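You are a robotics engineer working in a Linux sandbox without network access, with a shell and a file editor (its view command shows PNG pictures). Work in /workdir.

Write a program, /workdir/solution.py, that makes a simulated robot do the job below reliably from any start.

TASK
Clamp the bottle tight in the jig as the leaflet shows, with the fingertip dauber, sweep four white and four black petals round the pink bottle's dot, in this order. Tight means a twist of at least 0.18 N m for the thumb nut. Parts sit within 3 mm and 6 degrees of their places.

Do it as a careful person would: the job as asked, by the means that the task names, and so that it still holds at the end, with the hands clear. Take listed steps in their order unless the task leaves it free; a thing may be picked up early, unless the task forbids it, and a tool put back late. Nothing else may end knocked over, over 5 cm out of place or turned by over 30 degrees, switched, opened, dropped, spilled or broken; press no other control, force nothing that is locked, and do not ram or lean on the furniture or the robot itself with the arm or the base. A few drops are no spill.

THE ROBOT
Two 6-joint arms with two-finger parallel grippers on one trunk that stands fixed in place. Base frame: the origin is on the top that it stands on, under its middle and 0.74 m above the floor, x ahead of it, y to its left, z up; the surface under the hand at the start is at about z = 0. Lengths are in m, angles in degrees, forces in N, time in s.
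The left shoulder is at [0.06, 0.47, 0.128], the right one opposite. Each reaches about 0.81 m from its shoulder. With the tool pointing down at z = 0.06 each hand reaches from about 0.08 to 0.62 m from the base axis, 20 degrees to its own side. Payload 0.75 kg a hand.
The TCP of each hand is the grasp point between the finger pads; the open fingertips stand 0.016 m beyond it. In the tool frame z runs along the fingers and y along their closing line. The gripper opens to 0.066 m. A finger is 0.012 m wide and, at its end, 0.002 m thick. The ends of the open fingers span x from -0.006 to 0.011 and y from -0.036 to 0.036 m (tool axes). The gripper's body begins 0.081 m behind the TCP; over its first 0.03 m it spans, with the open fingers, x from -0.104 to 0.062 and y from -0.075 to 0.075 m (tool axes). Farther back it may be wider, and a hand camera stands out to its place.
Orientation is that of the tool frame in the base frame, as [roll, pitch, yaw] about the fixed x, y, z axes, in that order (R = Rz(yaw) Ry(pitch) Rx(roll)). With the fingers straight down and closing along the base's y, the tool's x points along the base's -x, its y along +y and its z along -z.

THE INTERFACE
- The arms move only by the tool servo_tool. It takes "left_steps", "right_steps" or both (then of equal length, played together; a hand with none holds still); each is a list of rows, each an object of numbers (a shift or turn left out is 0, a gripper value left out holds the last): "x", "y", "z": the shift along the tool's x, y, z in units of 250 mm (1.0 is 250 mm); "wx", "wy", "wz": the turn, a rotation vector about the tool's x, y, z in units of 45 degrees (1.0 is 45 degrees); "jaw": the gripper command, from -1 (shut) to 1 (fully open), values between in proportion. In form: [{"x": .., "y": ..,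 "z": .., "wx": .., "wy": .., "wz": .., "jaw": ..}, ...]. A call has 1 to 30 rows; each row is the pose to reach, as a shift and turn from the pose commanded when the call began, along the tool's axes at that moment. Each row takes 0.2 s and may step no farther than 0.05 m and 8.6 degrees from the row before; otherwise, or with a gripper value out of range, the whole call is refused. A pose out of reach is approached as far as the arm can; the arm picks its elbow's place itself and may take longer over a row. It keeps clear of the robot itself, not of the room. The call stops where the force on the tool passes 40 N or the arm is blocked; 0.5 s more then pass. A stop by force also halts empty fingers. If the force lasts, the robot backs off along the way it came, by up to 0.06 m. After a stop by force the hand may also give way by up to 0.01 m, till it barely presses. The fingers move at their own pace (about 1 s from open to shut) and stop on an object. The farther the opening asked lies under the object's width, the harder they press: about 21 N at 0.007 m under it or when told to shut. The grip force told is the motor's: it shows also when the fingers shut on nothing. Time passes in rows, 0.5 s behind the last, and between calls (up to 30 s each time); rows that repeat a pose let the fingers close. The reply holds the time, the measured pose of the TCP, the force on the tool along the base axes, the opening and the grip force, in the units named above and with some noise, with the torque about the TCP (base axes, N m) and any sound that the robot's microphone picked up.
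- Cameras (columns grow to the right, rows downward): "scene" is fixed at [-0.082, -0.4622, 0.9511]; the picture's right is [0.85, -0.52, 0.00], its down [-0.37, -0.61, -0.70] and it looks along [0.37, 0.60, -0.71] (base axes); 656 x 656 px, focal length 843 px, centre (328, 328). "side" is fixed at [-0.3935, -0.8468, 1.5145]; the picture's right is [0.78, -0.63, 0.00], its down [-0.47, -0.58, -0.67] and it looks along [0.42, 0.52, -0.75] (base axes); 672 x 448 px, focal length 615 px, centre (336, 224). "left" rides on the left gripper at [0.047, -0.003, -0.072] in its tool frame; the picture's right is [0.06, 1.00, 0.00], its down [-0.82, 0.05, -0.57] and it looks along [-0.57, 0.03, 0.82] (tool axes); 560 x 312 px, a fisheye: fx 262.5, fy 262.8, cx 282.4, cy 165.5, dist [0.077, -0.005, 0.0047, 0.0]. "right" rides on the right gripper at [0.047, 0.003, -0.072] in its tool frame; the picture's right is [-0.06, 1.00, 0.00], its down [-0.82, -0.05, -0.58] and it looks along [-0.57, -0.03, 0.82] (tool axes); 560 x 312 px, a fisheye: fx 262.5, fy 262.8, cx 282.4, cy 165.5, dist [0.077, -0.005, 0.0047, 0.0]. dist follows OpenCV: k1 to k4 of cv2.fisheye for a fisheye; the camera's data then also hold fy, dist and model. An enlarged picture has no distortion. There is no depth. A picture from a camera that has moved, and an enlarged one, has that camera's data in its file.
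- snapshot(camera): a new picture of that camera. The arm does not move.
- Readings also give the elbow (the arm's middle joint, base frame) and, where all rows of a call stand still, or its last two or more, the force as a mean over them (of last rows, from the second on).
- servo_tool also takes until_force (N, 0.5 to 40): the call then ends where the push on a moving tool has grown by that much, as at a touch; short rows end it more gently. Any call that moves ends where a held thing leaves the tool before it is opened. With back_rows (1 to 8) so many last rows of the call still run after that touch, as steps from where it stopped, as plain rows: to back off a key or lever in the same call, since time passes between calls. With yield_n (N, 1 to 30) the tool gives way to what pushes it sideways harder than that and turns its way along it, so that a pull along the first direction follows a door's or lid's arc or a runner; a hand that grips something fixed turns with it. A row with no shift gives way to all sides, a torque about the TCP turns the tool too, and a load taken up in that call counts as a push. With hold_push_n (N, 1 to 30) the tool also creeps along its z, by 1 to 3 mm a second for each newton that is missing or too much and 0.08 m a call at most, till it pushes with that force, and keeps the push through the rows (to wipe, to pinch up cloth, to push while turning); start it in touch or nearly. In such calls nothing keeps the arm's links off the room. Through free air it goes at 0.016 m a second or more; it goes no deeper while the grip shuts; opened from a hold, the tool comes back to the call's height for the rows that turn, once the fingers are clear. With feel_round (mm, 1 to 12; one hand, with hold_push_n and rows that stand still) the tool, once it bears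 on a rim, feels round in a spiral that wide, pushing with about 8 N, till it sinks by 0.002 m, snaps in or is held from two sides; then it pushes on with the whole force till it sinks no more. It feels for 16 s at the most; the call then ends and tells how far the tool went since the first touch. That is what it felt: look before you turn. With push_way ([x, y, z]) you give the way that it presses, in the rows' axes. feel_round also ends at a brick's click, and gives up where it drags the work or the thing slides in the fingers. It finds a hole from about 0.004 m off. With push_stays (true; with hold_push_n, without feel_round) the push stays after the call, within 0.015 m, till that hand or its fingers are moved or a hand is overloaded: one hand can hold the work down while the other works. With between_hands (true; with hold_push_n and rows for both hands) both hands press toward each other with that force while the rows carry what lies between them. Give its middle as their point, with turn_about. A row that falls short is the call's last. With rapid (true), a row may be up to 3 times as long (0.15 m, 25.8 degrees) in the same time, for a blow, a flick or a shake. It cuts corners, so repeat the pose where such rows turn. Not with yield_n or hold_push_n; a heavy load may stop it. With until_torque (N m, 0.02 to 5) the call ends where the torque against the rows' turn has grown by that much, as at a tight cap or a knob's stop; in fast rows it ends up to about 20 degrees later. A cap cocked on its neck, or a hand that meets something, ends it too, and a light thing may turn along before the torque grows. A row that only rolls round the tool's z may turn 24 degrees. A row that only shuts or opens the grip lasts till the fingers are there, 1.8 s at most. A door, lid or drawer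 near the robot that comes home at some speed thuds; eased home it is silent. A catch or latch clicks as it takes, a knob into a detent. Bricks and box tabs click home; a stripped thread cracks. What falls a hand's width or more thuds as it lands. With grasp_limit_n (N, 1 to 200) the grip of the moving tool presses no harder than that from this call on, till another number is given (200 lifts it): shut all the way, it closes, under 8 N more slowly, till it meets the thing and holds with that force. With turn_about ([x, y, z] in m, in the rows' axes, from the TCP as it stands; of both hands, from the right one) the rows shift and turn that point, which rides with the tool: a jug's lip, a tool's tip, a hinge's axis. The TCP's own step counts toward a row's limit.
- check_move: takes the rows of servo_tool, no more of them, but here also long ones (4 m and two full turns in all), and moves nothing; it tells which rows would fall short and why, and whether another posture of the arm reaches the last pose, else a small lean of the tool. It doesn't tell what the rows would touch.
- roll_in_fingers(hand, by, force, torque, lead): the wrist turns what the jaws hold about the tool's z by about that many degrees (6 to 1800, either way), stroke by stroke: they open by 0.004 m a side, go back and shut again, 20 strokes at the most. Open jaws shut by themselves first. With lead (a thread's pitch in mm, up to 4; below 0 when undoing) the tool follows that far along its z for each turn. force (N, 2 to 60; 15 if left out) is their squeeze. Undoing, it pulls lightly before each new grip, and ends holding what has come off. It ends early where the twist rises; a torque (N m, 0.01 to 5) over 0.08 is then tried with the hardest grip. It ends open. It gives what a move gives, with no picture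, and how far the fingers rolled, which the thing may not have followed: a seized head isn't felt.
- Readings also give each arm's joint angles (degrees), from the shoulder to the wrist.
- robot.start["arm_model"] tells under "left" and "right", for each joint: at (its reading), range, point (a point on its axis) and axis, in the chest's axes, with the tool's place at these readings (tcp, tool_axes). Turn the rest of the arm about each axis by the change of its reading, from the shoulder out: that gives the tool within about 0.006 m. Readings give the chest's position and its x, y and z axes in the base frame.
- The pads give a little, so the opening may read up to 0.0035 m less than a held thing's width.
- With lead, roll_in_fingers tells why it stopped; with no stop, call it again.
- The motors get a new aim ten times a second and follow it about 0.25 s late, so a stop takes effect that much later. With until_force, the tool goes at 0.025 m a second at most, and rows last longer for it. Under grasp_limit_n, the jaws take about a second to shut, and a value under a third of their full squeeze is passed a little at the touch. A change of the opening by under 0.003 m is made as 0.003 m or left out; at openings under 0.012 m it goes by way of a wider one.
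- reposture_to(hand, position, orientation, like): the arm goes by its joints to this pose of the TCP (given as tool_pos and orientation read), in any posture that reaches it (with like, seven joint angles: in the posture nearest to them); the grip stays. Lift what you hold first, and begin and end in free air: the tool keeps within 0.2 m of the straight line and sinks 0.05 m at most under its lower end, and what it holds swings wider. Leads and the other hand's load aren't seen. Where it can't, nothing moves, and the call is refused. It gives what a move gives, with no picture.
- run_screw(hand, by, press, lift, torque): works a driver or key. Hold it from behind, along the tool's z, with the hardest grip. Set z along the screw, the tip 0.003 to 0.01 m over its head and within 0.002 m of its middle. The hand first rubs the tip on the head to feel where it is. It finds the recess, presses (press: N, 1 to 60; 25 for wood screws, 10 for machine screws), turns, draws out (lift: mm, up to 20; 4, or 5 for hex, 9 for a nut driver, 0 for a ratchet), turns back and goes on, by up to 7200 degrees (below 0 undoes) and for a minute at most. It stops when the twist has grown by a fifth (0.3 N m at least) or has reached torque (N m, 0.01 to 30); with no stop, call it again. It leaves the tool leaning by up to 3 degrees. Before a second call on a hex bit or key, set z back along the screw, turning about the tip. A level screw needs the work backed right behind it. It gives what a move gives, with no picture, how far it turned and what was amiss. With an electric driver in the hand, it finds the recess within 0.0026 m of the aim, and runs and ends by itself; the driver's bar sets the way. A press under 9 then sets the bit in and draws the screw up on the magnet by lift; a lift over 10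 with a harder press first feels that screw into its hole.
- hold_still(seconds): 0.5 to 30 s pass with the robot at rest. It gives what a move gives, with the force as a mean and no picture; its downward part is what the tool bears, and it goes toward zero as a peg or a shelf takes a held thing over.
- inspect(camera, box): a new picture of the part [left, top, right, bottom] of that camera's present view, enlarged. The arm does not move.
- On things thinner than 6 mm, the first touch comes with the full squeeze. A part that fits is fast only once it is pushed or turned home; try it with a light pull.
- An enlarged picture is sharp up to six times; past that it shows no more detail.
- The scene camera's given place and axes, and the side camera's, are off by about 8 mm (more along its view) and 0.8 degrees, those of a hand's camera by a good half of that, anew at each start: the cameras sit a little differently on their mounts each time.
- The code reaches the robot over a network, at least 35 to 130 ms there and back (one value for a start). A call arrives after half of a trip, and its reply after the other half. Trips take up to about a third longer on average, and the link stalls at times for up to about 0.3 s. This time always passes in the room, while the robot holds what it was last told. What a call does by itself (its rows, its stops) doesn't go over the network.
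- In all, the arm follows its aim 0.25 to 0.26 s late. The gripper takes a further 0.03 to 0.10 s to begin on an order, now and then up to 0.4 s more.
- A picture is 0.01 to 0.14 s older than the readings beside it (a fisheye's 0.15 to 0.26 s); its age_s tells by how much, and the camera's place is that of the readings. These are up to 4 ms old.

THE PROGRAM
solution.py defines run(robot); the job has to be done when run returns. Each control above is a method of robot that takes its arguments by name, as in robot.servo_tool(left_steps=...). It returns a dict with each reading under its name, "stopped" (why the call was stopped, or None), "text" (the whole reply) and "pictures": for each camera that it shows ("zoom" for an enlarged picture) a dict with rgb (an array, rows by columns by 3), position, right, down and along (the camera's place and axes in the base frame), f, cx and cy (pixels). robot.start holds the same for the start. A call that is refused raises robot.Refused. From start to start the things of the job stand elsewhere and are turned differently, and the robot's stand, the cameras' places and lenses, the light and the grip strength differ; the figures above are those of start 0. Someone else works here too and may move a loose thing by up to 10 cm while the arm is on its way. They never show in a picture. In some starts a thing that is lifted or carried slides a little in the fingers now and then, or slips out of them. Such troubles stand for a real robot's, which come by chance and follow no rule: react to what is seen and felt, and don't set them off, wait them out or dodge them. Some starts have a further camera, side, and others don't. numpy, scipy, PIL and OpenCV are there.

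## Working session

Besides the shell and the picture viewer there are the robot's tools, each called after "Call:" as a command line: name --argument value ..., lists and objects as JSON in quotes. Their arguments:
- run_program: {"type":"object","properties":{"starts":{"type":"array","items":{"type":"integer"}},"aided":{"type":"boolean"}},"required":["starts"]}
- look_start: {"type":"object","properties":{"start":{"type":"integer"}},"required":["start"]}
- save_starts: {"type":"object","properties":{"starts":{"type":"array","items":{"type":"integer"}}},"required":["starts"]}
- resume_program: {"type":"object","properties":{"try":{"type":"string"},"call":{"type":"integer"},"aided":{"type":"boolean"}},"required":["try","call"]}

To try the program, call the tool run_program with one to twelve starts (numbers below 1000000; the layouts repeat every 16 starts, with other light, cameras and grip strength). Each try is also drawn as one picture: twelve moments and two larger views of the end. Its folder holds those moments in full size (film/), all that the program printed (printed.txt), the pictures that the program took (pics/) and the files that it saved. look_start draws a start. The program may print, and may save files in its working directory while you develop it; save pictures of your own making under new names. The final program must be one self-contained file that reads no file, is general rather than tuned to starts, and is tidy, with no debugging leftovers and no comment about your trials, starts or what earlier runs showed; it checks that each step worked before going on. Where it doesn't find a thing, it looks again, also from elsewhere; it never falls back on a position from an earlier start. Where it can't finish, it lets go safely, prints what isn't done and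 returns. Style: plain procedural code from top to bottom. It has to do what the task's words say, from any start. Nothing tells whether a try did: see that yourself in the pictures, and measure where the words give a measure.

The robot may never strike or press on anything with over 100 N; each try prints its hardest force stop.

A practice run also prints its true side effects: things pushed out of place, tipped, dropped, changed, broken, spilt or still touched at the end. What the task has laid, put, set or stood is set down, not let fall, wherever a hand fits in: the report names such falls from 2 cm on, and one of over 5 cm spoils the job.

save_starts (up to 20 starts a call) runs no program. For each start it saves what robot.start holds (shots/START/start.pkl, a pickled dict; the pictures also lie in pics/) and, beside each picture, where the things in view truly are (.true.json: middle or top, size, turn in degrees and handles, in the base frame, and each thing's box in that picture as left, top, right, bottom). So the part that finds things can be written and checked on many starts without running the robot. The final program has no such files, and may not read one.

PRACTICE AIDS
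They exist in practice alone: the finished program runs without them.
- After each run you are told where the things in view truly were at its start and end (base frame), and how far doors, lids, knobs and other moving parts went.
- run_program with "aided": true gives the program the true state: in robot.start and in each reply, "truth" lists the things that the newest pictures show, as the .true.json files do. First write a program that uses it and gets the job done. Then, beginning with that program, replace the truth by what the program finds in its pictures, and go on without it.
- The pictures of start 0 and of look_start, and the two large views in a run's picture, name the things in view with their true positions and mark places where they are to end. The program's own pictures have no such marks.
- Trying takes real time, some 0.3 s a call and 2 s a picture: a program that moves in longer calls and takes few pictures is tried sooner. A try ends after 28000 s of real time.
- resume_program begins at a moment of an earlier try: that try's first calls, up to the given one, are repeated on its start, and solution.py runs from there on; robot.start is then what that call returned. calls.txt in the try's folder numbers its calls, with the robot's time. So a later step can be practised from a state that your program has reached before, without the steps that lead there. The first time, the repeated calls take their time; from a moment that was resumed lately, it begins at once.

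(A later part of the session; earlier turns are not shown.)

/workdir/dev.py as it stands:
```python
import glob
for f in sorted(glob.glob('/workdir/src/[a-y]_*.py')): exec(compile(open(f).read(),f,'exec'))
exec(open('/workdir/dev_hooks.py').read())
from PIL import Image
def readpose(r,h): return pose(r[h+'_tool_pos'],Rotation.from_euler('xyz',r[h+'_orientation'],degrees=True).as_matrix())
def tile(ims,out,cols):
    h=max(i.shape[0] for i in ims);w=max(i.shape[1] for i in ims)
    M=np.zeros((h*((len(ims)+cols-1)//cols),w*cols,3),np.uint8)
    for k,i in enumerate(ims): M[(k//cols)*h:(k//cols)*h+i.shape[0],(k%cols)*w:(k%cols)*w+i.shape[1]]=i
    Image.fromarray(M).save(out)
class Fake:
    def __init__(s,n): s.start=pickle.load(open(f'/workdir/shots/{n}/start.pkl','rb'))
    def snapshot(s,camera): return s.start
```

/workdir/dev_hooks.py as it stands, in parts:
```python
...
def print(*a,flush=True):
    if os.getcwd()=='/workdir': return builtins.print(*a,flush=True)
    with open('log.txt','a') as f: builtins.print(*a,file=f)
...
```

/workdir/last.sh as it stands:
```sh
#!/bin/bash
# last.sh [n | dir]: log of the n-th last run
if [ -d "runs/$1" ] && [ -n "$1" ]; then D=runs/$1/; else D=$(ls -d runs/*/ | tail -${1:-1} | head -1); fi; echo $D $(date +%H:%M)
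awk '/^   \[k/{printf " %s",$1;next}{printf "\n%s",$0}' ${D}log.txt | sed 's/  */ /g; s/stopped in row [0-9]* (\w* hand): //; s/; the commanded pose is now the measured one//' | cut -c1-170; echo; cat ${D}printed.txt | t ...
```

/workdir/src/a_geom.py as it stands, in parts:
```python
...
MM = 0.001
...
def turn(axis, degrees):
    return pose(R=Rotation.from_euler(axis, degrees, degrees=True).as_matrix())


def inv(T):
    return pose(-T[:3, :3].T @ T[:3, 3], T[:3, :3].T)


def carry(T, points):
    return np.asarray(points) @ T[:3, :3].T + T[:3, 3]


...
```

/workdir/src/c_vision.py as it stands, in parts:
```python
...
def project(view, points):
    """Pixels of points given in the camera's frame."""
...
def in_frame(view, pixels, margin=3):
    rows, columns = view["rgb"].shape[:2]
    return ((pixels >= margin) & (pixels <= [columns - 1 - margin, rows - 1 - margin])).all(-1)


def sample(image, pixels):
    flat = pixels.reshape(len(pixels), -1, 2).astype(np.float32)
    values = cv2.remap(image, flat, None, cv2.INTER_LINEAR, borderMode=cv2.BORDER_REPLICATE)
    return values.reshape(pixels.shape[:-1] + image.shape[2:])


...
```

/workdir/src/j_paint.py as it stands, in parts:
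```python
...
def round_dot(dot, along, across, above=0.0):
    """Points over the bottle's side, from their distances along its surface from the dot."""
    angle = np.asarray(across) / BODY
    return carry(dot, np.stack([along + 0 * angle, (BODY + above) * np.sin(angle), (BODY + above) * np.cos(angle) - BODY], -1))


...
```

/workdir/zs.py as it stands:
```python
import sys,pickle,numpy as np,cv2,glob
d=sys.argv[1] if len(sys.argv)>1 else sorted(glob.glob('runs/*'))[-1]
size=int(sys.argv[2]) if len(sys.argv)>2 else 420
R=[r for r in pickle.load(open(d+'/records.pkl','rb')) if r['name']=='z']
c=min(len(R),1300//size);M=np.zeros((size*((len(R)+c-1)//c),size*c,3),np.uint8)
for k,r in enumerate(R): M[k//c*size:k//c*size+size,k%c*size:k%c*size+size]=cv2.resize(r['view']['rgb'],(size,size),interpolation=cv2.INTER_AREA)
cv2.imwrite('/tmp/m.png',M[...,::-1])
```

```bash
cd /workdir; ./last.sh | tail -150 | cut -c1-110; python3 zs.py runs/028_start0 260
```

```text
jig match 0.92 of 62 [ 0.56 0.3 -0.22 -0.14 0.15 -0.04]
load match 0.96 of 139 [ 0.1 0.49 -2.36 0.64 -0.35 0. ] [k008]
 r 13.6 a -79 [ 1.46 -2.44 -4.95] h 5.0 d [-1.08 -1.29 -0.71]
 r 14.6 a -73 [ 0.71 -2.45 -4.08] h 4.4 d [-0.68 -2.71 -0.59]
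 r 14.3 a -72 [ 1.03 -1.29 -4.11] h 4.0 d [ 0.26 -2.9 -1.24]
 r 14.7 a -71 [ 0.18 -0.18 -3.83] h 3.9 d [ 0.16 -2.54 -1.33]
 r 15.2 a -69 [-0.93 0.75 -3.89] h 4.1 d [-0.92 -1.68 -1.51]
 r 15.9 a -62 [-1.84 0.2 -4.29] h 4.6 d [-2.71 -1.66 -1.71]
 r 15.4 a -53 [-0.65 -0.39 -5.48] h 5.2 d [-2.97 -1.92 -2.41]
 r 15.2 a -47 [-0.44 -0.28 -6.6 ] h 6.0 d [-3.23 -1.93 -2.95]
 r 15.3 a -40 [-0.5 -0.37 -7.58] h 6.9 d [-3.58 -2.13 -3.13]
 r 14.9 a -38 [-0.98 0.59 -8.41] h 7.8 d [-4.35 -1.34 -3.06]
 r 15.2 a -30 [-0.17 0.05 -8.84] h 8.3 d [-4.27 -1.47 -2.56]
 r 16.0 a -27 [ -1.64 -0.2 -10.84] h 9.8 d [-5.78 -1.72 -4.01]
 r 15.5 a -20 [ -0.9 0.22 -12.32] h 11.1 d [-6.11 -1.29 -4.06]
 r 15.9 a -13 [ 0.06 -0.19 -12.67] h 11.9 d [-5.7 -1.54 -3.05]
 r 15.3 a -9 [ 0.16 0.51 -14.36] h 13.1 d [-5.35 -1.04 -3.97]
 r 16.3 a -7 [ -1.31 -0.25 -15.68] h 14.4 d [-6.56 -1.62 -4.06]
 r 15.9 a -0 [ 0.01 0.13 -17.3 ] h 15.9 d [-5.97 -1.33 -4.37]
 r 16.1 a 0 [ -1.41 -0.2 -18.88] h 17.3 d [-7.15 -1.71 -4.51]
jig match 0.90 of 61 [-0.08 0.04 -0.2 -0.04 -0.02 -0.04]
load match 0.96 of 139 [-0.19 0.07 -0.21 0.06 0.03 0. ] [k009]
jig match 1.00 of 64 [-0.13 -0.18 -0.02 -0.2 0.03 -0.1 ]
load match 0.96 of 139 [ 0.1 -0.02 0.11 -0.02 -0. -0. ] [k010]
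dip [1.62 0.8 4.76] [ 5.95 1.8 -1.11] 1085.8
 TRUTH [([0.436, -0.305, 0.067], -111.0, 4)]
jig match 0.77 of 53 [-0.09 0.02 -0.09 -0.09 -0.05 -0.12]
load match 0.96 of 139 [-0.04 -0.01 -0.04 -0. 0.09 -0. ] [k011]
 r 17.7 a 85 [ 1.16 -1.35 1.99] h -1.5 d [ 2.3 -1.79 -2.03]
 r 17.5 a 83 [ 0.98 -0.42 1.93] h -1.5 d [ 3.52 -1.85 -2.05]
 r 17.6 a 77 [ 0.95 -0.83 1.79] h -1.4 d [ 4.66 -2.72 -2.18]
 r 17.4 a 72 [ 0.87 -0.55 1.57] h -1.3 d [ 5.75 -3.13 -2.34]
 r 17.3 a 68 [ 0.85 -0.18 1.7 ] h -1.3 d [ 6.79 -3.27 -2.09]
 r 17.2 a 66 [1.31 0.63 1.82] h -1.3 d [ 8.24 -2.76 -1.99]
 r 17.1 a 56 [ 0.39 -0.7 1.69] h -1.4 d [ 8.53 -3.99 -2.1 ]
 r 17.1 a 54 [1.12 0.2 2.06] h -1.5 d [ 9.88 -3.6 -1.86]
 r 17.5 a 50 [1.81 0.09 2.02] h -1.5 d [11.61 -3.8 -2.02]
 r 18.1 a 44 [ 2.1 -0.54 2.77] h -1.8 d [13.44 -4.63 -1.21]
 r 18.9 a 40 [ 2.93 -1.1 3.34] h -2.2 d [16.05 -5.74 -0.98]
 r 19.0 a 36 [ 3.44 -1.22 3.5 ] h -2.5 d [18.99 -6.77 -1.21]
 r 18.7 a 31 [ 3.21 -1.27 3.05] h -2.5 d [21.54 -7.84 -1.93]
 r 18.0 a 23 [ 2.38 -1.24 2.16] h -2.2 d [23.29 -8.82 -2.83]
 r 17.5 a 15 [ 1.4 -1.24 1.2 ] h -1.6 d [24.2 -9.71 -3.47]
 r 17.5 a 13 [ 2.63 -1.12 0.94] h -1.2 d [ 26.54 -10.37 -3.18]
 r 16.7 a -0 [-0.29 -0.74 -1.48] h 0.1 d [ 25.62 -10.81 -5.2 ]
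 r 16.4 a -2 [ 0.95 -0.49 -1.39] h 0.7 d [ 26.56 -10.87 -3.76]
jig match 0.88 of 59 [ 0.06 -0.01 0.15 -0.01 0.01 -0.05]
load match 0.84 of 139 [ 4.62 -0.61 -2.1 -1.1 -4.68 0. ] [k012]
jig match 1.00 of 56 [ 0.06 -0.01 -0. -0.21 0.07 -0.11]
load match 0.96 of 139 [ 3.41 -0.17 1.91 0.1 -5.45 -0. ] [k013]
dip [1.75 0.46 4.14] [ 4.93 2.93 -1.11] 1144.5
 TRUTH [([0.436, -0.306, 0.067], -116.0, 3)]
jig match 0.96 of 45 [ 0.16 0.27 0.01 -0.11 -0.04 -0.1 ]
load match 0.94 of 140 [ 0.85 0.24 0.46 0.37 -1.11 0. ] [k014]
 r 13.8 a 180 [-0.06 -2.18 -5.39] h 5.1 d [-3.02 -0.9 -2.62]
 r 15.5 a 178 [-1.26 -0.39 -5.34] h 5.2 d [-3.92 -0.34 -2.27]
 r 15.5 a 171 [-0.73 -0.36 -5.69] h 5.4 d [-4.16 -0.45 -2.51]
 r 15.3 a 163 [ 0.56 -0.66 -6.29] h 5.9 d [-3.22 -0.93 -2.89]
 r 15.9 a 163 [-1.07 0.45 -6.46] h 6.1 d [-4.18 -0.32 -2.57]
 r 14.9 a 153 [ 0.25 -0.8 -7.04] h 6.6 d [-3.52 -1.29 -2.97]
 r 14.5 a 154 [-1.71 -0.21 -8.21] h 7.2 d [-5. -1.25 -3.63]
 r 14.4 a 148 [-1.05 -0.16 -9.37] h 8.1 d [-5.39 -1.23 -4.19]
 r 14.2 a 138 [ 0.62 -0.73 -10.45] h 9.4 d [-4.26 -1.87 -4.32]
 r 13.8 a 136 [ -0.17 -0.22 -11.5 ] h 10.4 d [-4.26 -1.93 -4.12]
 r 13.3 a 138 [ -1.96 0.88 -12.81] h 11.2 d [-5.9 -1.04 -4.4 ]
 r 12.8 a 127 [ -0.67 0.1 -13.54] h 12.2 d [-5.92 -1.24 -4.31]
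 r 12.0 a 125 [ -1.55 0.63 -15.22] h 13.4 d [-7.04 -0.69 -4.97]
 r 11.5 a 113 [ -0.46 -0.33 -17.01] h 15.1 d [-6.91 -1.26 -5.62]
 r 11.0 a 105 [ -0.6 -0.36 -17.91] h 16.4 d [-7.07 -1.55 -4.81]
 r 10.9 a 101 [ -0.4 0.4 -19.57] h 17.9 d [-6.99 -1.05 -5.21]
 r 9.8 a 91 [ -1.25 0.04 -22.21] h 19.7 d [-7.89 -1.27 -6.34]
 r 9.5 a 85 [ -1.29 0.51 -23.74] h 21.4 d [-8.57 -0.77 -6. ]
jig match 0.90 of 51 [ 0.24 0.1 -0.02 -0. 0.1 0.11]
load match 0.91 of 140 [-0.12 0.2 -0.08 0.25 0.12 -0. ] [k015]
jig match 1.00 of 57 [ 0.21 -0.23 0.02 -0.27 0.08 -0.01]
load match 0.91 of 142 [ 0.14 0.06 0.13 0.05 -0.05 0. ] [k016]
dip [ 1.24 0.01 -2.11] [ 4.72 1.97 -0.9 ] 1201.3
 TRUTH [([0.437, -0.306, 0.061], -115.0, 1)]
jig match 0.88 of 51 [ 0.1 0.29 -0.12 -0.02 0.02 0.07]
load match 0.94 of 142 [ 0.32 0.06 0.22 0.11 -0.26 0. ] [k017]
 r 14.6 a -175 [-1.23 -1.48 0.81] h -0.8 d [ 1.83 -2.78 -2.08]
 r 14.8 a -174 [ 0.14 -1.19 0.83] h -0.8 d [ 2.1 -3.03 -2.02]
 r 14.7 a -174 [ 2.04 -1.07 0.59] h -0.8 d [ 3.88 -3.42 -2.25]
 r 15.4 a -167 [ 1.48 -0.28 0.53] h -0.8 d [ 4.6 -3.28 -2.28]
 r 15.8 a -161 [1.2 0.12 0.19] h -0.6 d [ 5.07 -3.02 -2.58]
 r 19.7 a -147 [-3.27 2.52 1.46] h -0.7 d [ 1.08 -0.51 -1.13]
 r 19.1 a -141 [-3.23 1.55 1.68] h -0.8 d [-2.04 0.42 -0.99]
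 r 18.1 a -136 [-2.42 0.62 1.46] h -0.8 d [-4.26 0.87 -1.3 ]
 r 16.8 a -133 [-0.87 0.18 0.98] h -0.7 d [-5.04 1.21 -1.78]
 r 15.8 a -129 [ 0.22 -0.34 0.47] h -0.6 d [-5.06 1.07 -2.26]
 r 14.8 a -123 [ 0.99 -0.83 -0.16] h -0.4 d [-4.53 0.56 -2.8 ]
 r 14.7 a -116 [ 0.99 -1.13 -0.21] h -0.3 d [-4.12 -0.12 -2.64]
 r 14.7 a -114 [ 1.54 -0.25 -0.42] h -0.3 d [-3.12 0.21 -2.73]
 r 14.9 a -109 [ 1.42 0.12 -0.29] h -0.3 d [-2.46 0.46 -2.58]
 r 15.3 a -100 [ 0.61 -0.61 -0.3 ] h -0.2 d [-2.61 -0.2 -2.62]
 r 16.2 a -94 [-0.21 -0.54 0.16] h -0.1 d [-3.27 -0.37 -1.99]
 r 16.4 a -93 [-0.35 0.81 0.41] h -0.2 d [-3.85 0.86 -1.7 ]
 r 17.5 a -87 [-1.36 0.4 1.16] h -0.3 d [-5.52 1.05 -1.01]
way with 0 vias; gaps [16.12 20. ]
jig match 0.80 of 56 [0.07 0.16 0.02 0.01 0.03 0.08]
load match 0.91 of 142 [-0.14 0.08 -0.21 0.09 -0.1 0. ] [k018]
jig match 1.00 of 60 [ 0.17 -0.43 0.11 -0.21 0.08 0.01]
load match 0.92 of 142 [0.09 0.02 0.09 0.01 0. 0. ] [k019]
dip [1.39 1.7 4.15] [ 2.98 2.4 -1.8 ] 1258.1
 TRUTH [([0.437, -0.254, 0.067], -110.0, 4)]
jig match 0.94 of 50 [ 0.24 0.16 0.06 -0.05 0.03 0. ]
load match 0.94 of 140 [ 0.06 0.01 -1.44 0.02 -0.03 0. ] [k020]
 r 12.5 a -28 [ 2.42 -1.52 -7.21] h 6.5 d [-1.88 0.33 -2.82]
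 r 12.5 a -26 [ 1.83 -0.88 -6.11] h 6.1 d [-0.43 -0.14 -1.62]
 r 12.8 a -27 [-0.09 -0.21 -6.33] h 6.2 d [-0.78 -0.2 -2.24]
 r 13.2 a -29 [-2.55 0.36 -6.09] h 6.3 d [-3.13 0.2 -1.86]
 r 12.8 a -18 [-1.18 0.26 -6.97] h 6.7 d [-3.51 0.49 -2.63]
 r 13.0 a -13 [-1.26 0.15 -7.25] h 7.0 d [-4.26 0.54 -2.53]
 r 13.2 a -4 [-0.39 -0.24 -8.53] h 7.8 d [-4.07 0.25 -3.5 ]
 r 13.1 a -1 [-1.19 -0.15 -9.35] h 8.6 d [-4.81 0.1 -3.57]
 r 13.2 a 3 [ -1.77 -0.38 -11.25] h 9.8 d [-5.91 -0.24 -4.7 ]
 r 11.3 a 10 [ -1.43 1.29 -12.04] h 10.9 d [-6.47 1.26 -4.19]
 r 12.4 a 15 [ -1.08 -0.07 -13.62] h 12.2 d [-6.92 0.58 -4.76]
 r 13.2 a 21 [ -0.05 -1.01 -14.62] h 13.4 d [-6.25 -0.47 -4.45]
 r 12.0 a 25 [ -1.07 -0.49 -15.5 ] h 14.3 d [-6.74 -0.7 -4.12]
 r 11.0 a 33 [ -0.64 0.2 -16.55] h 15.4 d [-6.59 -0.36 -4.22]
 r 10.3 a 40 [ -0.61 0.49 -18.24] h 16.7 d [-6.58 -0.1 -4.88]
jig match 0.87 of 69 [ 0.37 0.75 1.08 -0.09 0.04 0.34]
load match 0.92 of 141 [-0.34 0.02 -0.3 0.02 0.12 -0. ] [k021]
jig match 1.00 of 58 [-0.07 -0.31 -0.01 -0.12 0.03 -0.04]
load match 0.90 of 142 [-0.11 -0.03 -0.05 -0.02 0.12 0. ] [k022]
dip [ 1.9 0.86 -4. ] [ 4.25 1.5 -2.05] 1313.1
 TRUTH [([0.439, -0.254, 0.059], -107.0, 1)]
jig match 0.94 of 50 [-0. -0.01 -0.02 -0.04 0. 0.07]
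load match 0.92 of 142 [ 0.31 0.02 0.1 0.02 -0.16 -0. ] [k023]
 r 11.6 a 131 [ 0.43 -1.27 -5.42] h 5.6 d [-1.35 -0.55 -1.79]
 r 11.6 a 130 [-0.48 -0.26 -5.69] h 5.6 d [-1.52 -0.39 -2.11]
 r 11.4 a 126 [-0.87 0.12 -5.94] h 5.6 d [-1.95 -0.21 -2.38]
 r 10.5 a 115 [-1.05 -0.72 -7.06] h 6.2 d [-2.49 -1.03 -3.45]
 r 11.1 a 111 [-0.42 0.2 -7.21] h 6.6 d [-2.24 -0.52 -3.06]
 r 10.5 a 109 [-1.18 1.1 -7.95] h 7.1 d [-2.98 0.38 -3.35]
 r 11.0 a 97 [-0.04 0.67 -8.08] h 7.6 d [-2.48 0.52 -3.02]
 r 10.5 a 85 [-0.32 -0.12 -8.94] h 8.2 d [-2.48 -0.06 -3.37]
 r 10.0 a 75 [ -0.88 -0.25 -10.7 ] h 9.3 d [-2.9 -0.37 -4.51]
 r 10.0 a 70 [ -0.57 0.27 -11.63] h 10.4 d [-2.86 -0.05 -4.35]
 r 9.9 a 61 [ -0.8 0.4 -12.34] h 11.2 d [-3.2 0.15 -3.99]
 r 10.1 a 54 [ -0.45 0.58 -13.59] h 12.3 d [-3.18 0.5 -4.38]
 r 10.7 a 47 [ -0.19 0.41 -13.41] h 12.8 d [-3.03 0.57 -3.09]
 r 11.5 a 40 [ 0.53 0.14 -14.1 ] h 13.5 d [-2.25 0.45 -3.26]
 r 11.1 a 29 [ -1.22 0.23 -15.14] h 14.2 d [-3.41 0.47 -3.6 ]
jig match 0.84 of 67 [ 0.28 0.69 0.59 -0.12 0.03 0.34]
load match 0.91 of 142 [ 0.04 0.01 -0.02 0.01 -0.14 -0. ] [k024]
jig match 1.00 of 60 [ 0.13 -0.38 -0.02 -0.24 0.13 -0.01]
load match 0.84 of 142 [-0.07 -0. 0. 0. 0.12 -0. ] [k025]
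```

View /tmp/m.png

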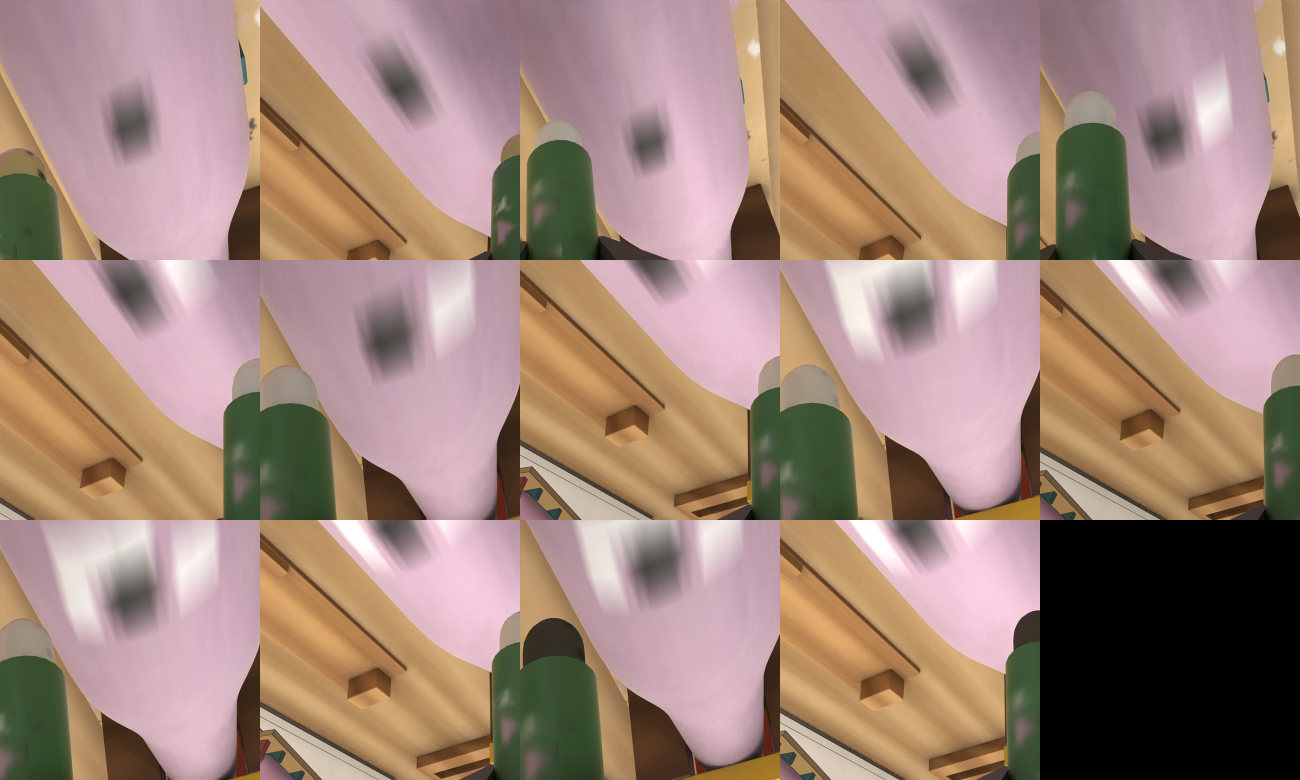

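```bash
cd /workdir; cat > /tmp/t5.py <<'E'
exec(open('/workdir/dev.py').read())
L,arm=pickle.load(open('/workdir/runs/028_start0/data.pkl','rb'))
R=turn('z',-66.9)[:3,:3]
for k,l in enumerate(L[:75]):
    print(k,l['tag'],R@(l['aim'][:3,3]-L[0]['aim'][:3,3])/MM,R@(l['aim'][:3,3]-l['ball'])/MM,l['q'],l['f'])
E
python3 /tmp/t5.py; tail -5 runs/028_start0/calls.txt | cut -c1-300; grep -l "pink bottle" runs/02*/printed.txt
```

```text
0 air [0. 0. 0.] [ 3.66 -3.7  -1.34] [ 22.7  -2.6 128.2   3.   23.3   4.6] [-6.  -1.7  0.3]
1 air [ 3.44 -6.31 -2.25] [ 4.41 -4.37 -1.66] [ 22.2  -1.3 127.2   3.8  23.2   3.5] [-6.5 -1.9  0.8]
2 air [ 4.95 -7.73 -3.07] [ 4.98 -3.54 -1.76] [ 22.   -0.8 126.7   4.1  23.1   3. ] [-6.3 -1.2  1.5]
3 air [ 6.09 -8.8  -3.69] [ 4.01 -2.88 -1.73] [ 22.   -0.3 126.3   4.2  23.    2.9] [-5.8 -2.4  0.7]
4 air [ 7.23 -9.87 -4.3 ] [ 4.25 -2.43 -1.81] [ 21.9   0.  126.    4.2  23.    2.8] [-6.6 -2.8  0.7]
5 down [ 8.42 -9.54 -6.7 ] [ 4.47 -1.34 -1.93] [ 22.    0.5 125.9   4.   22.6   3.1] [-5.3 -3.   1.2]
6 down [ 8.42 -9.54 -7.7 ] [ 3.9  -1.03 -3.09] [ 22.    0.8 125.4   4.2  23.2   2.7] [-6.5 -2.3 -0.6]
7 down [ 8.42 -9.54 -8.7 ] [ 4.25 -1.33 -3.17] [ 22.    0.9 125.3   4.1  23.4   2.9] [-6.2 -2.7 -0.6]
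8 down [ 8.42 -9.54 -9.7 ] [ 4.28 -1.08 -3.07] [ 22.    1.  125.3   4.1  23.4   3. ] [-6.1 -3.  -0.2]
9 down [  8.42  -9.54 -10.7 ] [ 4.45 -1.01 -2.55] [ 22.    1.4 125.2   3.7  23.5   3.3] [-7.  -3.8 -0.5]
10 down [  8.42  -9.54 -11.7 ] [ 3.65 -2.21 -2.68] [ 21.9   1.7 124.6   4.9  24.3   1.8] [-6.8 -1.8 -0.4]
11 down [  8.42  -9.54 -12.7 ] [ 3.96 -1.95 -2.56] [ 21.8   1.9 124.6   5.1  24.3   1.5] [-5.8 -2.3 -0.2]
12 down [  8.42  -9.54 -13.7 ] [ 3.93 -1.5  -2.56] [ 21.8   2.3 124.2   5.   24.8   1.6] [-7.  -2.7 -0.3]
13 down [  8.42  -9.54 -14.7 ] [ 3.71 -0.54 -3.27] [ 21.8   2.6 123.8   4.8  25.2   1.7] [-7.6 -2.2 -0.4]
14 down [  8.42  -9.54 -15.7 ] [ 3.64 -0.24 -4.18] [ 21.8   2.8 123.3   4.6  25.9   2.4] [-7.3 -3.   0.4]
15 air [267.74 268.53  88.46] [ 4.78 -0.25 -8.85] [64.9 17.8 80.6  4.4 49.7  3.7] [-4.9 -8.4 -2.7]
16 air [274.81 267.93  79.97] [ 5.28 -0.74 -9.39] [64.9 19.5 79.5  4.5 49.2  3.5] [-4.6 -8.7 -2.3]
17 air [276.89 267.89  79.15] [ 4.37 -0.66 -8.8 ] [64.9 20.  78.9  4.5 49.2  3.5] [-4.6 -9.8 -2.3]
18 air [278.44 267.86  78.53] [ 4.71 -0.67 -9.02] [64.9 20.3 78.6  4.5 49.2  3.5] [-5.  -9.7 -1.5]
19 air [280.   267.82  77.92] [ 4.35 -0.75 -9.53] [64.9 20.6 78.2  4.5 49.1  3.5] [-4.7 -9.1 -2. ]
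20 down [280.31 267.36  75.68] [ 3.82 -1.04 -9.86] [64.9 20.8 78.1  4.5 49.   3.5] [-4.9 -7.2 -1.5]
21 down [280.31 267.36  74.68] [  2.5   -1.03 -10.62] [64.9 21.3 77.4  4.4 49.6  3.5] [-4.4 -9.9 -3.2]
22 stroke [281.82 270.71  74.89] [ 2.87 -0.21 -9.83] [65.2 21.6 77.1  4.1 49.6  4. ] [ -4.6 -10.9  -3.9]
23 stroke [282.36 269.8   74.19] [ 1.72 -1.13 -9.7 ] [65.2 22.  76.6  4.1 49.8  4. ] [ -4.1 -10.7  -3.5]
24 stroke [282.67 269.54  73.69] [  1.91  -2.07 -10.35] [65.2 22.3 76.   4.5 50.4  3.9] [ -4.6 -11.2  -3.4]
25 stroke [283.48 269.52  73.51] [  2.2   -1.84 -10.44] [65.2 22.5 75.6  4.4 50.7  3.9] [ -4.6 -11.3  -3.6]
26 stroke [284.55 270.57  73.63] [  2.58  -0.51 -10.62] [65.2 22.6 75.3  4.3 50.8  3.9] [ -4.9 -10.2  -3.6]
27 stroke [285.72 272.81  74.15] [  1.89   1.14 -10.82] [65.3 23.  74.7  4.1 51.2  4.2] [ -4.7 -10.6  -3.2]
28 stroke [286.34 275.61  74.98] [  1.55   1.29 -11.52] [65.6 23.1 74.2  4.  51.5  4.6] [ -5.4 -12.   -3.4]
29 stroke [286.77 277.41  75.94] [  1.44   1.51 -12.06] [65.9 23.3 73.6  3.7 52.1  5. ] [ -4.7 -10.3  -3.4]
30 stroke [287.16 279.15  77.14] [  1.11   1.76 -12.25] [66.1 23.7 72.5  3.3 53.1  5.4] [ -4.6 -10.9  -3.6]
31 stroke [287.34 280.94  78.43] [  1.54   2.78 -12.18] [66.2 23.9 71.8  3.4 53.9  5.6] [ -4.8 -11.   -3.9]
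32 stroke [287.72 283.42  79.74] [  1.45   2.66 -11.68] [66.5 24.  71.4  3.2 54.4  6. ] [ -5.2 -11.3  -3.5]
33 stroke [287.84 285.16  80.65] [  0.63   3.94 -13.13] [66.5 24.4 70.3  3.3 55.3  6. ] [ -5.4 -11.1  -3.7]
34 stroke [287.41 287.9   82.39] [  0.9    4.42 -13.17] [66.9 24.8 69.   2.9 56.9  6.7] [ -4.  -10.8  -4.3]
35 stroke [287.16 290.21  84.01] [  0.83   3.94 -12.17] [67.2 24.9 68.8  2.7 57.1  7. ] [ -4.7 -11.4  -3.9]
36 stroke [286.74 291.66  84.98] [  1.43   3.82 -13.08] [67.4 25.3 67.5  2.5 58.8  7.3] [ -4.  -12.1  -4.1]
37 stroke [286.52 293.22  86.33] [  0.41   4.7  -13.17] [67.5 25.6 66.6  2.7 59.6  7.3] [ -5.8 -10.8  -4.4]
38 stroke [285.51 295.55  87.68] [  0.91   4.27 -13.49] [67.8 26.  65.5  2.4 61.   7.7] [ -4.4 -11.9  -4.8]
39 stroke [284.8  296.95  89.09] [  0.1    5.21 -13.63] [67.9 26.3 64.5  2.5 62.1  7.8] [ -3.9 -12.8  -3.2]
40 air [ 0.01  0.13 -0.67] [ 4.41 -4.43 -1.65] [ 22.4  -3.2 128.6   4.5  23.3   3.1] [-6.9 -2.3  0.2]
41 air [ 4.18 -7.04 -2.56] [ 3.77 -4.89 -1.12] [ 22.   -1.5 127.1   5.3  23.1   2. ] [-6.4 -1.6  0.4]
42 air [ 5.7  -8.46 -3.38] [ 3.17 -5.   -0.78] [ 22.   -0.9 126.7   5.4  23.    1.9] [-6.7 -1.8  0.7]
43 air [ 6.84 -9.53 -4.  ] [ 4.38 -4.62 -1.37] [ 21.8  -0.8 126.5   5.6  23.    1.6] [-6.7 -2.1  0.3]
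44 air [  7.97 -10.6   -4.61] [ 4.43 -4.68 -1.18] [ 21.8  -0.5 126.3   5.7  23.    1.5] [-6.7 -2.6  0.9]
45 down [  8.   -11.36  -6.04] [ 3.54 -4.69 -1.88] [ 21.8  -0.2 126.1   5.7  22.9   1.4] [-6.8 -1.4 -0.6]
46 down [  8.   -11.36  -7.04] [ 3.   -4.37 -1.57] [ 21.6   0.2 125.9   6.5  22.9   0.6] [-6.5 -2.3 -1.2]
47 down [  8.   -11.36  -8.04] [ 2.62 -3.59 -2.87] [ 21.6   0.5 125.3   6.3  23.4   0.7] [-5.6 -2.9 -0.6]
48 air [255.88 299.95  88.52] [ 5.05  0.18 -8.67] [68.4 16.  83.   4.  49.8  3.7] [-3.1 -8.6 -2.6]
49 air [260.79 301.07  80.15] [ 4.78 -0.17 -8.26] [68.5 17.3 82.7  4.  48.8  3.8] [-4.1 -9.9 -2.3]
50 air [262.87 301.15  79.33] [ 4.52 -0.83 -8.09] [68.6 17.7 82.3  3.9 48.7  3.9] [-3.3 -9.2 -1.8]
51 air [264.43 301.2   78.71] [ 2.89 -1.07 -9.41] [68.6 18.2 81.6  3.9 48.7  3.9] [-3.6 -9.  -3. ]
52 air [265.99 301.26  78.1 ] [ 3.25 -1.19 -8.9 ] [68.6 18.5 81.3  3.9 48.7  3.9] [-3.8 -9.8 -3.2]
53 down [265.09 300.08  75.99] [ 2.26 -2.51 -9.68] [68.6 18.8 81.   4.  49.   3.9] [-3.7 -9.4 -3.1]
54 down [265.09 300.08  74.99] [ 2.72 -2.61 -9.64] [68.6 18.9 80.9  4.1 49.3  3.9] [-4.  -8.8 -2.8]
55 down [265.09 300.08  73.99] [ 2.92 -2.49 -9.48] [68.6 19.4 80.1  4.  50.3  3.9] [ -4.5 -10.6  -3.4]
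56 down [265.09 300.08  72.99] [  2.56  -2.47 -10.38] [68.6 19.5 80.   4.  50.4  3.9] [ -3.4 -10.7  -3.6]
57 down [265.09 300.08  71.99] [  2.35  -2.14 -10.05] [68.6 20.1 79.   3.9 51.5  3.9] [-3.9 -9.2 -3.3]
58 down [265.09 300.08  70.99] [  2.17  -3.27 -10.59] [68.5 20.2 79.   4.4 51.5  3.7] [-3.1 -9.4 -1.5]
59 down [265.09 300.08  69.99] [  3.02  -1.97 -10.16] [68.5 20.3 78.9  4.1 51.7  3.7] [ -4.3 -11.3  -3.3]
60 down [265.09 300.08  68.99] [  2.72  -2.84 -10.  ] [68.5 20.6 78.7  4.4 51.9  3.7] [-4.6 -9.7 -1.9]
61 down [265.09 300.08  67.99] [ 2.74 -2.65 -9.98] [68.5 21.  78.1  4.3 52.6  3.7] [ -3.9 -10.3  -3. ]
62 down [265.09 300.08  66.99] [  2.83  -3.04 -10.53] [68.5 21.2 77.7  4.4 53.   3.6] [ -3.9 -10.8  -3. ]
63 down [265.09 300.08  65.99] [  2.76  -3.13 -11.52] [68.6 21.4 77.4  4.3 53.4  3.6] [ -4.2 -11.8  -2.5]
64 stroke [266.54 299.53  66.94] [  2.81  -3.85 -10.83] [68.6 21.6 77.   4.3 53.5  3.6] [ -4.2 -10.8  -1.7]
65 stroke [267.64 298.37  67.03] [  3.24  -5.   -10.85] [68.6 21.8 76.7  4.3 53.7  3.6] [ -4.9 -11.1  -2.4]
66 stroke [269.17 297.49  67.16] [  2.88  -6.39 -10.98] [68.6 22.1 76.2  4.4 53.9  3.5] [ -5.4 -11.5  -0.3]
67 stroke [270.54 296.37  67.41] [  2.93  -7.55 -11.14] [68.6 22.4 75.7  4.5 54.1  3.5] [ -6.1 -11.   -1.3]
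68 stroke [272.05 295.25  67.77] [  3.21  -8.56 -10.9 ] [68.5 22.7 75.2  4.6 54.4  3.3] [ -6.1 -11.3  -2.2]
69 stroke [273.73 294.12  68.06] [  4.25  -9.69 -10.79] [68.5 23.  74.5  4.6 54.9  3.3] [ -6.5 -11.   -1.4]
70 stroke [275.86 292.77  68.43] [  3.23 -10.45 -10.9 ] [68.4 23.6 73.5  4.7 55.3  3.2] [ -6.6 -11.7  -1.2]
71 stroke [277.18 291.57  68.68] [  4.12 -11.53 -10.66] [68.3 23.7 73.3  4.8 55.5  3.1] [ -5.7 -11.9  -0.6]
72 stroke [279.02 289.97  68.96] [  4.61 -13.2  -10.82] [68.2 24.  72.9  5.1 55.6  2.9] [ -8.  -11.3   0.2]
73 stroke [280.9  287.72  69.41] [  4.57 -15.21 -10.01] [68.1 24.4 72.2  5.3 55.8  2.6] [ -7.6 -12.   -1.1]
74 stroke [282.5  284.95  69.45] [  4.57 -18.05  -9.78] [68.  24.8 71.6  5.5 56.1  2.4] [ -9.2 -11.3  -2.1]
961 1343.8 s snapshot
962 1344.5 s inspect
963 1347.5 s servo_tool
964 1347.7 s snapshot
965 1348.4 s inspect
```

```bash
cd /workdir; grep -n "TRUTH\|=====" runs/023_start0/log.txt | cut -c1-170 | sed -n 1,60p; ls runs/028_start0/pics | tail -30; cat runs/028_start0/pics/$(ls runs/028_start0/pics | grep json | tail -1) | head -50
```

```text
20:===== saddle-105 125.6
55:===== saddle-15 193.4
91:===== stop-154 251.2
127:===== stop154 329.6
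162:===== rest90 379.8
201:===== bottle0 434.8
220:   TRUTH [([0.276, 0.112, 0.124], 0.0, 70)]
226:   TRUTH [([0.273, 0.108, 0.083], 1.0, 84)]
227:   TRUTH [([0.275, 0.108, 0.085], 0.0, 83)]
229:   TRUTH [([0.276, 0.109, 0.078], 0.0, 87)]
232:   TRUTH [([0.276, 0.11, 0.076], 0.0, 87)]
236:   TRUTH [([0.275, 0.112, 0.073], 0.0, 89)]
237:===== bar90 490.4
291:===== nut54 589.0
333:   TRUTH [([0.239, 0.2, 0.121], -86.0, 0)]
337:   TRUTH [([0.239, 0.2, 0.12], -47.0, 0)]
341:   TRUTH [([0.239, 0.2, 0.119], -10.0, 0)]
345:   TRUTH [([0.239, 0.2, 0.118], 31.0, 0)]
349:   TRUTH [([0.239, 0.2, 0.117], 74.0, 0)]
353:   TRUTH [([0.239, 0.2, 0.116], 118.0, 0)]
357:   TRUTH [([0.239, 0.2, 0.115], -115.0, 0)]
361:   TRUTH [([0.239, 0.2, 0.115], -117.0, 0)]
362:===== nut126 767.0
404:   TRUTH [([0.239, 0.2, 0.115], -117.0, 0), ([0.311, 0.2, 0.121], 42.0, 0)]
408:   TRUTH [([0.239, 0.2, 0.115], -117.0, 0), ([0.311, 0.2, 0.12], 84.0, 0)]
412:   TRUTH [([0.239, 0.2, 0.115], -117.0, 0), ([0.311, 0.2, 0.119], 128.0, 0)]
416:   TRUTH [([0.239, 0.2, 0.115], -117.0, 0), ([0.311, 0.2, 0.118], 173.0, 0)]
420:   TRUTH [([0.239, 0.2, 0.115], -117.0, 0), ([0.311, 0.2, 0.117], -143.0, 0)]
424:   TRUTH [([0.239, 0.2, 0.115], -117.0, 0), ([0.311, 0.2, 0.116], -97.0, 0)]
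428:   TRUTH [([0.239, 0.2, 0.115], -117.0, 0), ([0.311, 0.2, 0.115], 16.0, 0)]
432:   TRUTH [([0.239, 0.2, 0.115], -117.0, 0), ([0.311, 0.2, 0.115], 12.0, 0)]
439:   TRUTH [([0.239, 0.2, 0.115], -119.0, 0), ([0.311, 0.2, 0.115], 12.0, 0)]
440:===== paint 988.6
849_zoom.json
849_zoom.png
868_scene.json
868_scene.png
871_right.json
871_right.png
909_right.json
909_right.png
910_zoom.json
910_zoom.png
912_right.json
912_right.png
913_zoom.json
913_zoom.png
927_scene.json
927_scene.png
930_right.json
930_right.png
958_right.json
958_right.png
959_zoom.json
959_zoom.png
961_right.json
961_right.png
962_zoom.json
962_zoom.png
983_scene.json
983_scene.png
986_right.json
986_right.png
{"position": [0.2276, -0.0453, 0.2352], "right": [-0.86, 0.4955, 0.1224], "down": [0.2482, 0.1964, 0.9486], "along": [0.4459, 0.8461, -0.2919], "f": 262.5, "cx": 282.4, "cy": 165.5, "fy": 262.8, "dist": [0.077, -0.005, 0.0047, 0.0], "model": "fisheye", "age_s": 0.181}
```

```bash
cd /workdir; cat > /tmp/t6.py <<'E'
exec(open('/workdir/dev.py').read())
R=pickle.load(open(sys.argv[1]+'/records.pkl','rb')) if 'sys' in dir() else None
E
cat > tools/unroll.py <<'E'
import sys
exec(open('/workdir/dev.py').read())
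R=pickle.load(open(sys.argv[1]+'/records.pkl','rb'))
ims=[]
for r in R:
    if r['name']!=(sys.argv[2] if len(sys.argv)>2 else 'z'): continue
    v=r['view'];cam=r['tool']@r['mount'];dot=r['dot']
    a,b=np.meshgrid(np.arange(-30,30,.25)*MM,np.arange(-30,30,.25)*MM)
    px=project(v,carry(inv(cam),round_dot(dot,-b,-a)))
    im=sample(v['rgb'],px);im[~in_frame(v,px,0)]=0;im=im.copy()
    g=im.astype(float).mean(-1);m=(np.hypot(a,b)<.012);w=np.clip(np.percentile(g[m],85)*.8-g,0,None)*m
    print(len(ims),(w*-b).sum()/w.sum()/MM,(w*-a).sum()/w.sum()/MM)
    for q in(10,19): cv2.circle(im,(120,120),q*4,(0,255,0),1,cv2.LINE_AA)
    ims.append(im)
tile(ims,'/tmp/m.png',5)
E
python3 tools/unroll.py runs/028_start0 w; cat > /tmp/t5.py <<'E'
exec(open('/workdir/dev.py').read())
L,arm=pickle.load(open('/workdir/runs/028_start0/data.pkl','rb'))
R=turn('z',-66.9)[:3,:3]
for k,l in enumerate(L):
    if 125<k<175 or 74<k<83: print(k,l['tag'],R@(l['aim'][:3,3]-L[0]['aim'][:3,3])/MM,R@(l['aim'][:3,3]-l['ball'])/MM,R@l['f'])
E
python3 /tmp/t5.py
```

```text
0 0.4891515977911091 -0.23130870797588543
1 0.3608223232677058 -0.5208385359839056
2 0.07784507444292424 -0.3358572414584711
3 0.5676117377899782 -0.5215709971290027
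4 -3.109037692863588 -1.5104481131112535
5 -5.0241117440650935 2.0703597043130593
6 -2.732646880709487 -1.2334458558844994
7 -2.427007672356628 1.3672400051746112
8 -1.4875824087346108 -1.246452703239565
9 -3.8217027174770846 2.195747085829688
10 -1.6752391192402876 -0.45471697191776694
11 -3.157051203229547 1.8788014146294403
12 -2.9609887451059373 0.35102893950233943
13 -3.557317090444012 2.054822112138678
75 stroke [283.94 281.29  69.42] [  4.77 -21.15 -10.01] [-13.77   2.72  -1.3 ]
76 stroke [285.35 277.13  69.45] [  4.79 -23.92 -10.74] [-13.47   3.28  -0.1 ]
77 stroke [286.59 273.04  69.71] [  4.58 -25.91 -11.63] [-11.89   4.93  -1.1 ]
78 stroke [287.56 269.49  70.22] [  4.12 -27.1  -12.27] [-12.66   4.71   1.4 ]
79 stroke [288.21 266.62  70.9 ] [  4.43 -29.51 -11.98] [-11.47   5.22   0.9 ]
80 stroke [289.04 262.84  71.35] [  3.66 -28.84 -14.01] [-10.55   4.85   0.9 ]
81 stroke [289.3  261.31  72.66] [  3.98 -29.73 -12.56] [-10.78   5.4    1.1 ]
82 air [-0.4   0.38 -0.43] [ 3.93 -2.74 -1.34] [-4.78  4.59  0.9 ]
126 down [  7.68 -10.15  -9.83] [ 3.54 -4.05 -1.89] [-4.55  4.8   0.5 ]
127 down [  7.68 -10.15 -10.83] [ 3.14 -4.03 -1.14] [-5.37  5.21  0.2 ]
128 down [  7.68 -10.15 -11.83] [ 3.46 -3.22 -1.31] [-4.19  5.5  -0.9 ]
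129 down [  7.68 -10.15 -12.83] [ 3.4  -2.68 -1.18] [-5.27  4.71 -0.2 ]
130 down [  7.68 -10.15 -13.83] [ 3.22 -1.61 -1.99] [-4.93  5.18  0.4 ]
131 down [  7.68 -10.15 -14.83] [ 3.17 -2.43 -2.79] [-4.36  4.88  0.  ]
132 air [246.95 281.27  93.23] [ 4.66  0.17 -5.79] [-7.96  0.3  -0.4 ]
133 air [253.55 280.47  87.08] [ 5.1  -0.8  -4.58] [-9.11  0.46 -1.  ]
134 air [255.62 280.47  86.25] [ 4.65 -0.55 -5.43] [-8.46  0.2  -0.5 ]
135 air [257.18 280.47  85.64] [ 3.39 -0.86 -6.14] [-8.97  0.63 -2.1 ]
136 air [258.74 280.47  85.02] [ 4.23 -0.78 -5.94] [-9.45  0.75 -1.1 ]
137 down [258.78 279.57  83.  ] [ 3.02 -1.3  -6.45] [-10.1    1.24  -1.8 ]
138 down [258.78 279.57  82.  ] [ 2.84 -1.41 -6.34] [-9.31 -0.6  -2.6 ]
139 down [258.78 279.57  81.  ] [ 2.89 -0.97 -7.14] [-9.06 -0.17 -2.4 ]
140 down [258.78 279.57  80.  ] [ 3.25 -0.87 -7.23] [-9.37  0.57 -1.8 ]
141 down [258.78 279.57  79.  ] [ 2.2  -0.84 -6.99] [-9.01 -0.04 -2.3 ]
142 down [258.78 279.57  78.  ] [ 2.93 -0.49 -6.52] [-8.93  0.54 -2.  ]
143 down [258.78 279.57  77.  ] [ 2.32 -0.55 -6.49] [-9.32 -0.06 -2.3 ]
144 down [258.78 279.57  76.  ] [ 2.39 -1.29 -7.06] [-9.85  0.15 -1.7 ]
145 down [258.78 279.57  75.  ] [ 2.44 -0.97 -7.96] [-9.62  0.13 -0.8 ]
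146 stroke [259.45 274.56  75.14] [ 2.25 -3.51 -7.91] [-6.66  1.08 -0.1 ]
147 stroke [259.32 273.74  75.14] [ 2.13 -3.85 -7.85] [-8.31  1.13 -1.  ]
148 stroke [259.73 272.11  75.02] [ 2.47 -5.64 -8.09] [-8.81  2.55  0.4 ]
149 stroke [260.69 269.24  74.86] [ 2.88 -6.25 -8.11] [-9.07  2.65 -0.5 ]
150 stroke [262.   267.15  74.64] [ 3.3  -6.58 -8.42] [-10.02   1.82  -1.  ]
151 stroke [263.54 265.55  74.51] [ 4.04 -1.93 -6.96] [-9.33  1.24 -1.5 ]
152 stroke [265.39 268.13  74.07] [ 3.68  1.31 -6.82] [-8.81  0.26 -1.1 ]
153 stroke [266.88 270.54  73.59] [ 3.22  3.53 -7.14] [-10.48  -0.66  -0.6 ]
154 stroke [268.15 272.23  73.2 ] [ 3.23  4.38 -7.62] [-10.41  -1.07  -1.3 ]
155 stroke [269.57 272.8   72.84] [ 3.09  4.34 -8.09] [-10.58  -0.17  -1.4 ]
156 stroke [271.   272.57  72.55] [ 2.83  3.65 -8.64] [-10.02   0.29  -1.  ]
157 stroke [272.37 271.78  72.41] [ 2.36  3.01 -8.48] [-10.75  -0.02  -1.4 ]
158 stroke [273.62 271.05  72.22] [ 3.06  2.23 -8.56] [-10.95   0.44  -1.2 ]
159 stroke [275.36 270.34  72.  ] [ 3.54  1.71 -8.41] [-10.01  -0.25   0.  ]
160 stroke [277.24 269.98  71.77] [ 2.88  1.59 -8.45] [-9.54  0.71 -0.6 ]
161 stroke [278.58 270.11  71.82] [ 2.47  2.13 -7.82] [-10.28  -0.36  -1.6 ]
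162 stroke [279.75 271.    71.82] [ 3.37  3.14 -7.53] [-10.46   0.32  -1.7 ]
163 stroke [281.46 272.51  71.79] [ 2.89  4.76 -6.85] [-11.03  -0.14  -1.6 ]
164 air [45.78 19.41 -0.23] [ 3.55 -1.91 -2.16] [-5.41  5.3   1.6 ]
165 air [50.57 14.09 -3.06] [ 3.43 -1.6  -2.43] [-4.69  3.87  1.5 ]
166 air [52.23 12.83 -3.88] [ 3.3  -1.83 -2.04] [-4.68  4.85  1.5 ]
167 air [53.47 11.89 -4.5 ] [ 3.13 -1.56 -1.52] [-5.63  3.25  0.4 ]
168 air [54.72 10.95 -5.12] [ 3.7  -1.99 -1.83] [-5.39  4.22  0.8 ]
169 down [55.03 10.69 -6.73] [ 2.92 -1.5  -1.49] [-4.79  3.83  1.4 ]
170 down [55.03 10.69 -7.73] [ 1.67 -0.86 -3.33] [-4.85  5.   -0.8 ]
171 down [55.03 10.69 -8.73] [ 1.38 -1.32 -2.85] [-4.3   5.23 -0.4 ]
172 down [55.03 10.69 -9.73] [ 1.27 -1.19 -3.95] [-4.38  4.66 -0.2 ]
173 air [274.1  279.8   91.14] [ 5.32 -0.19  6.89] [-9.36  0.79 -1.1 ]
174 air [281.7  277.75  98.18] [2.76 1.94 6.04] [-10.08   0.7   -1.4 ]
```

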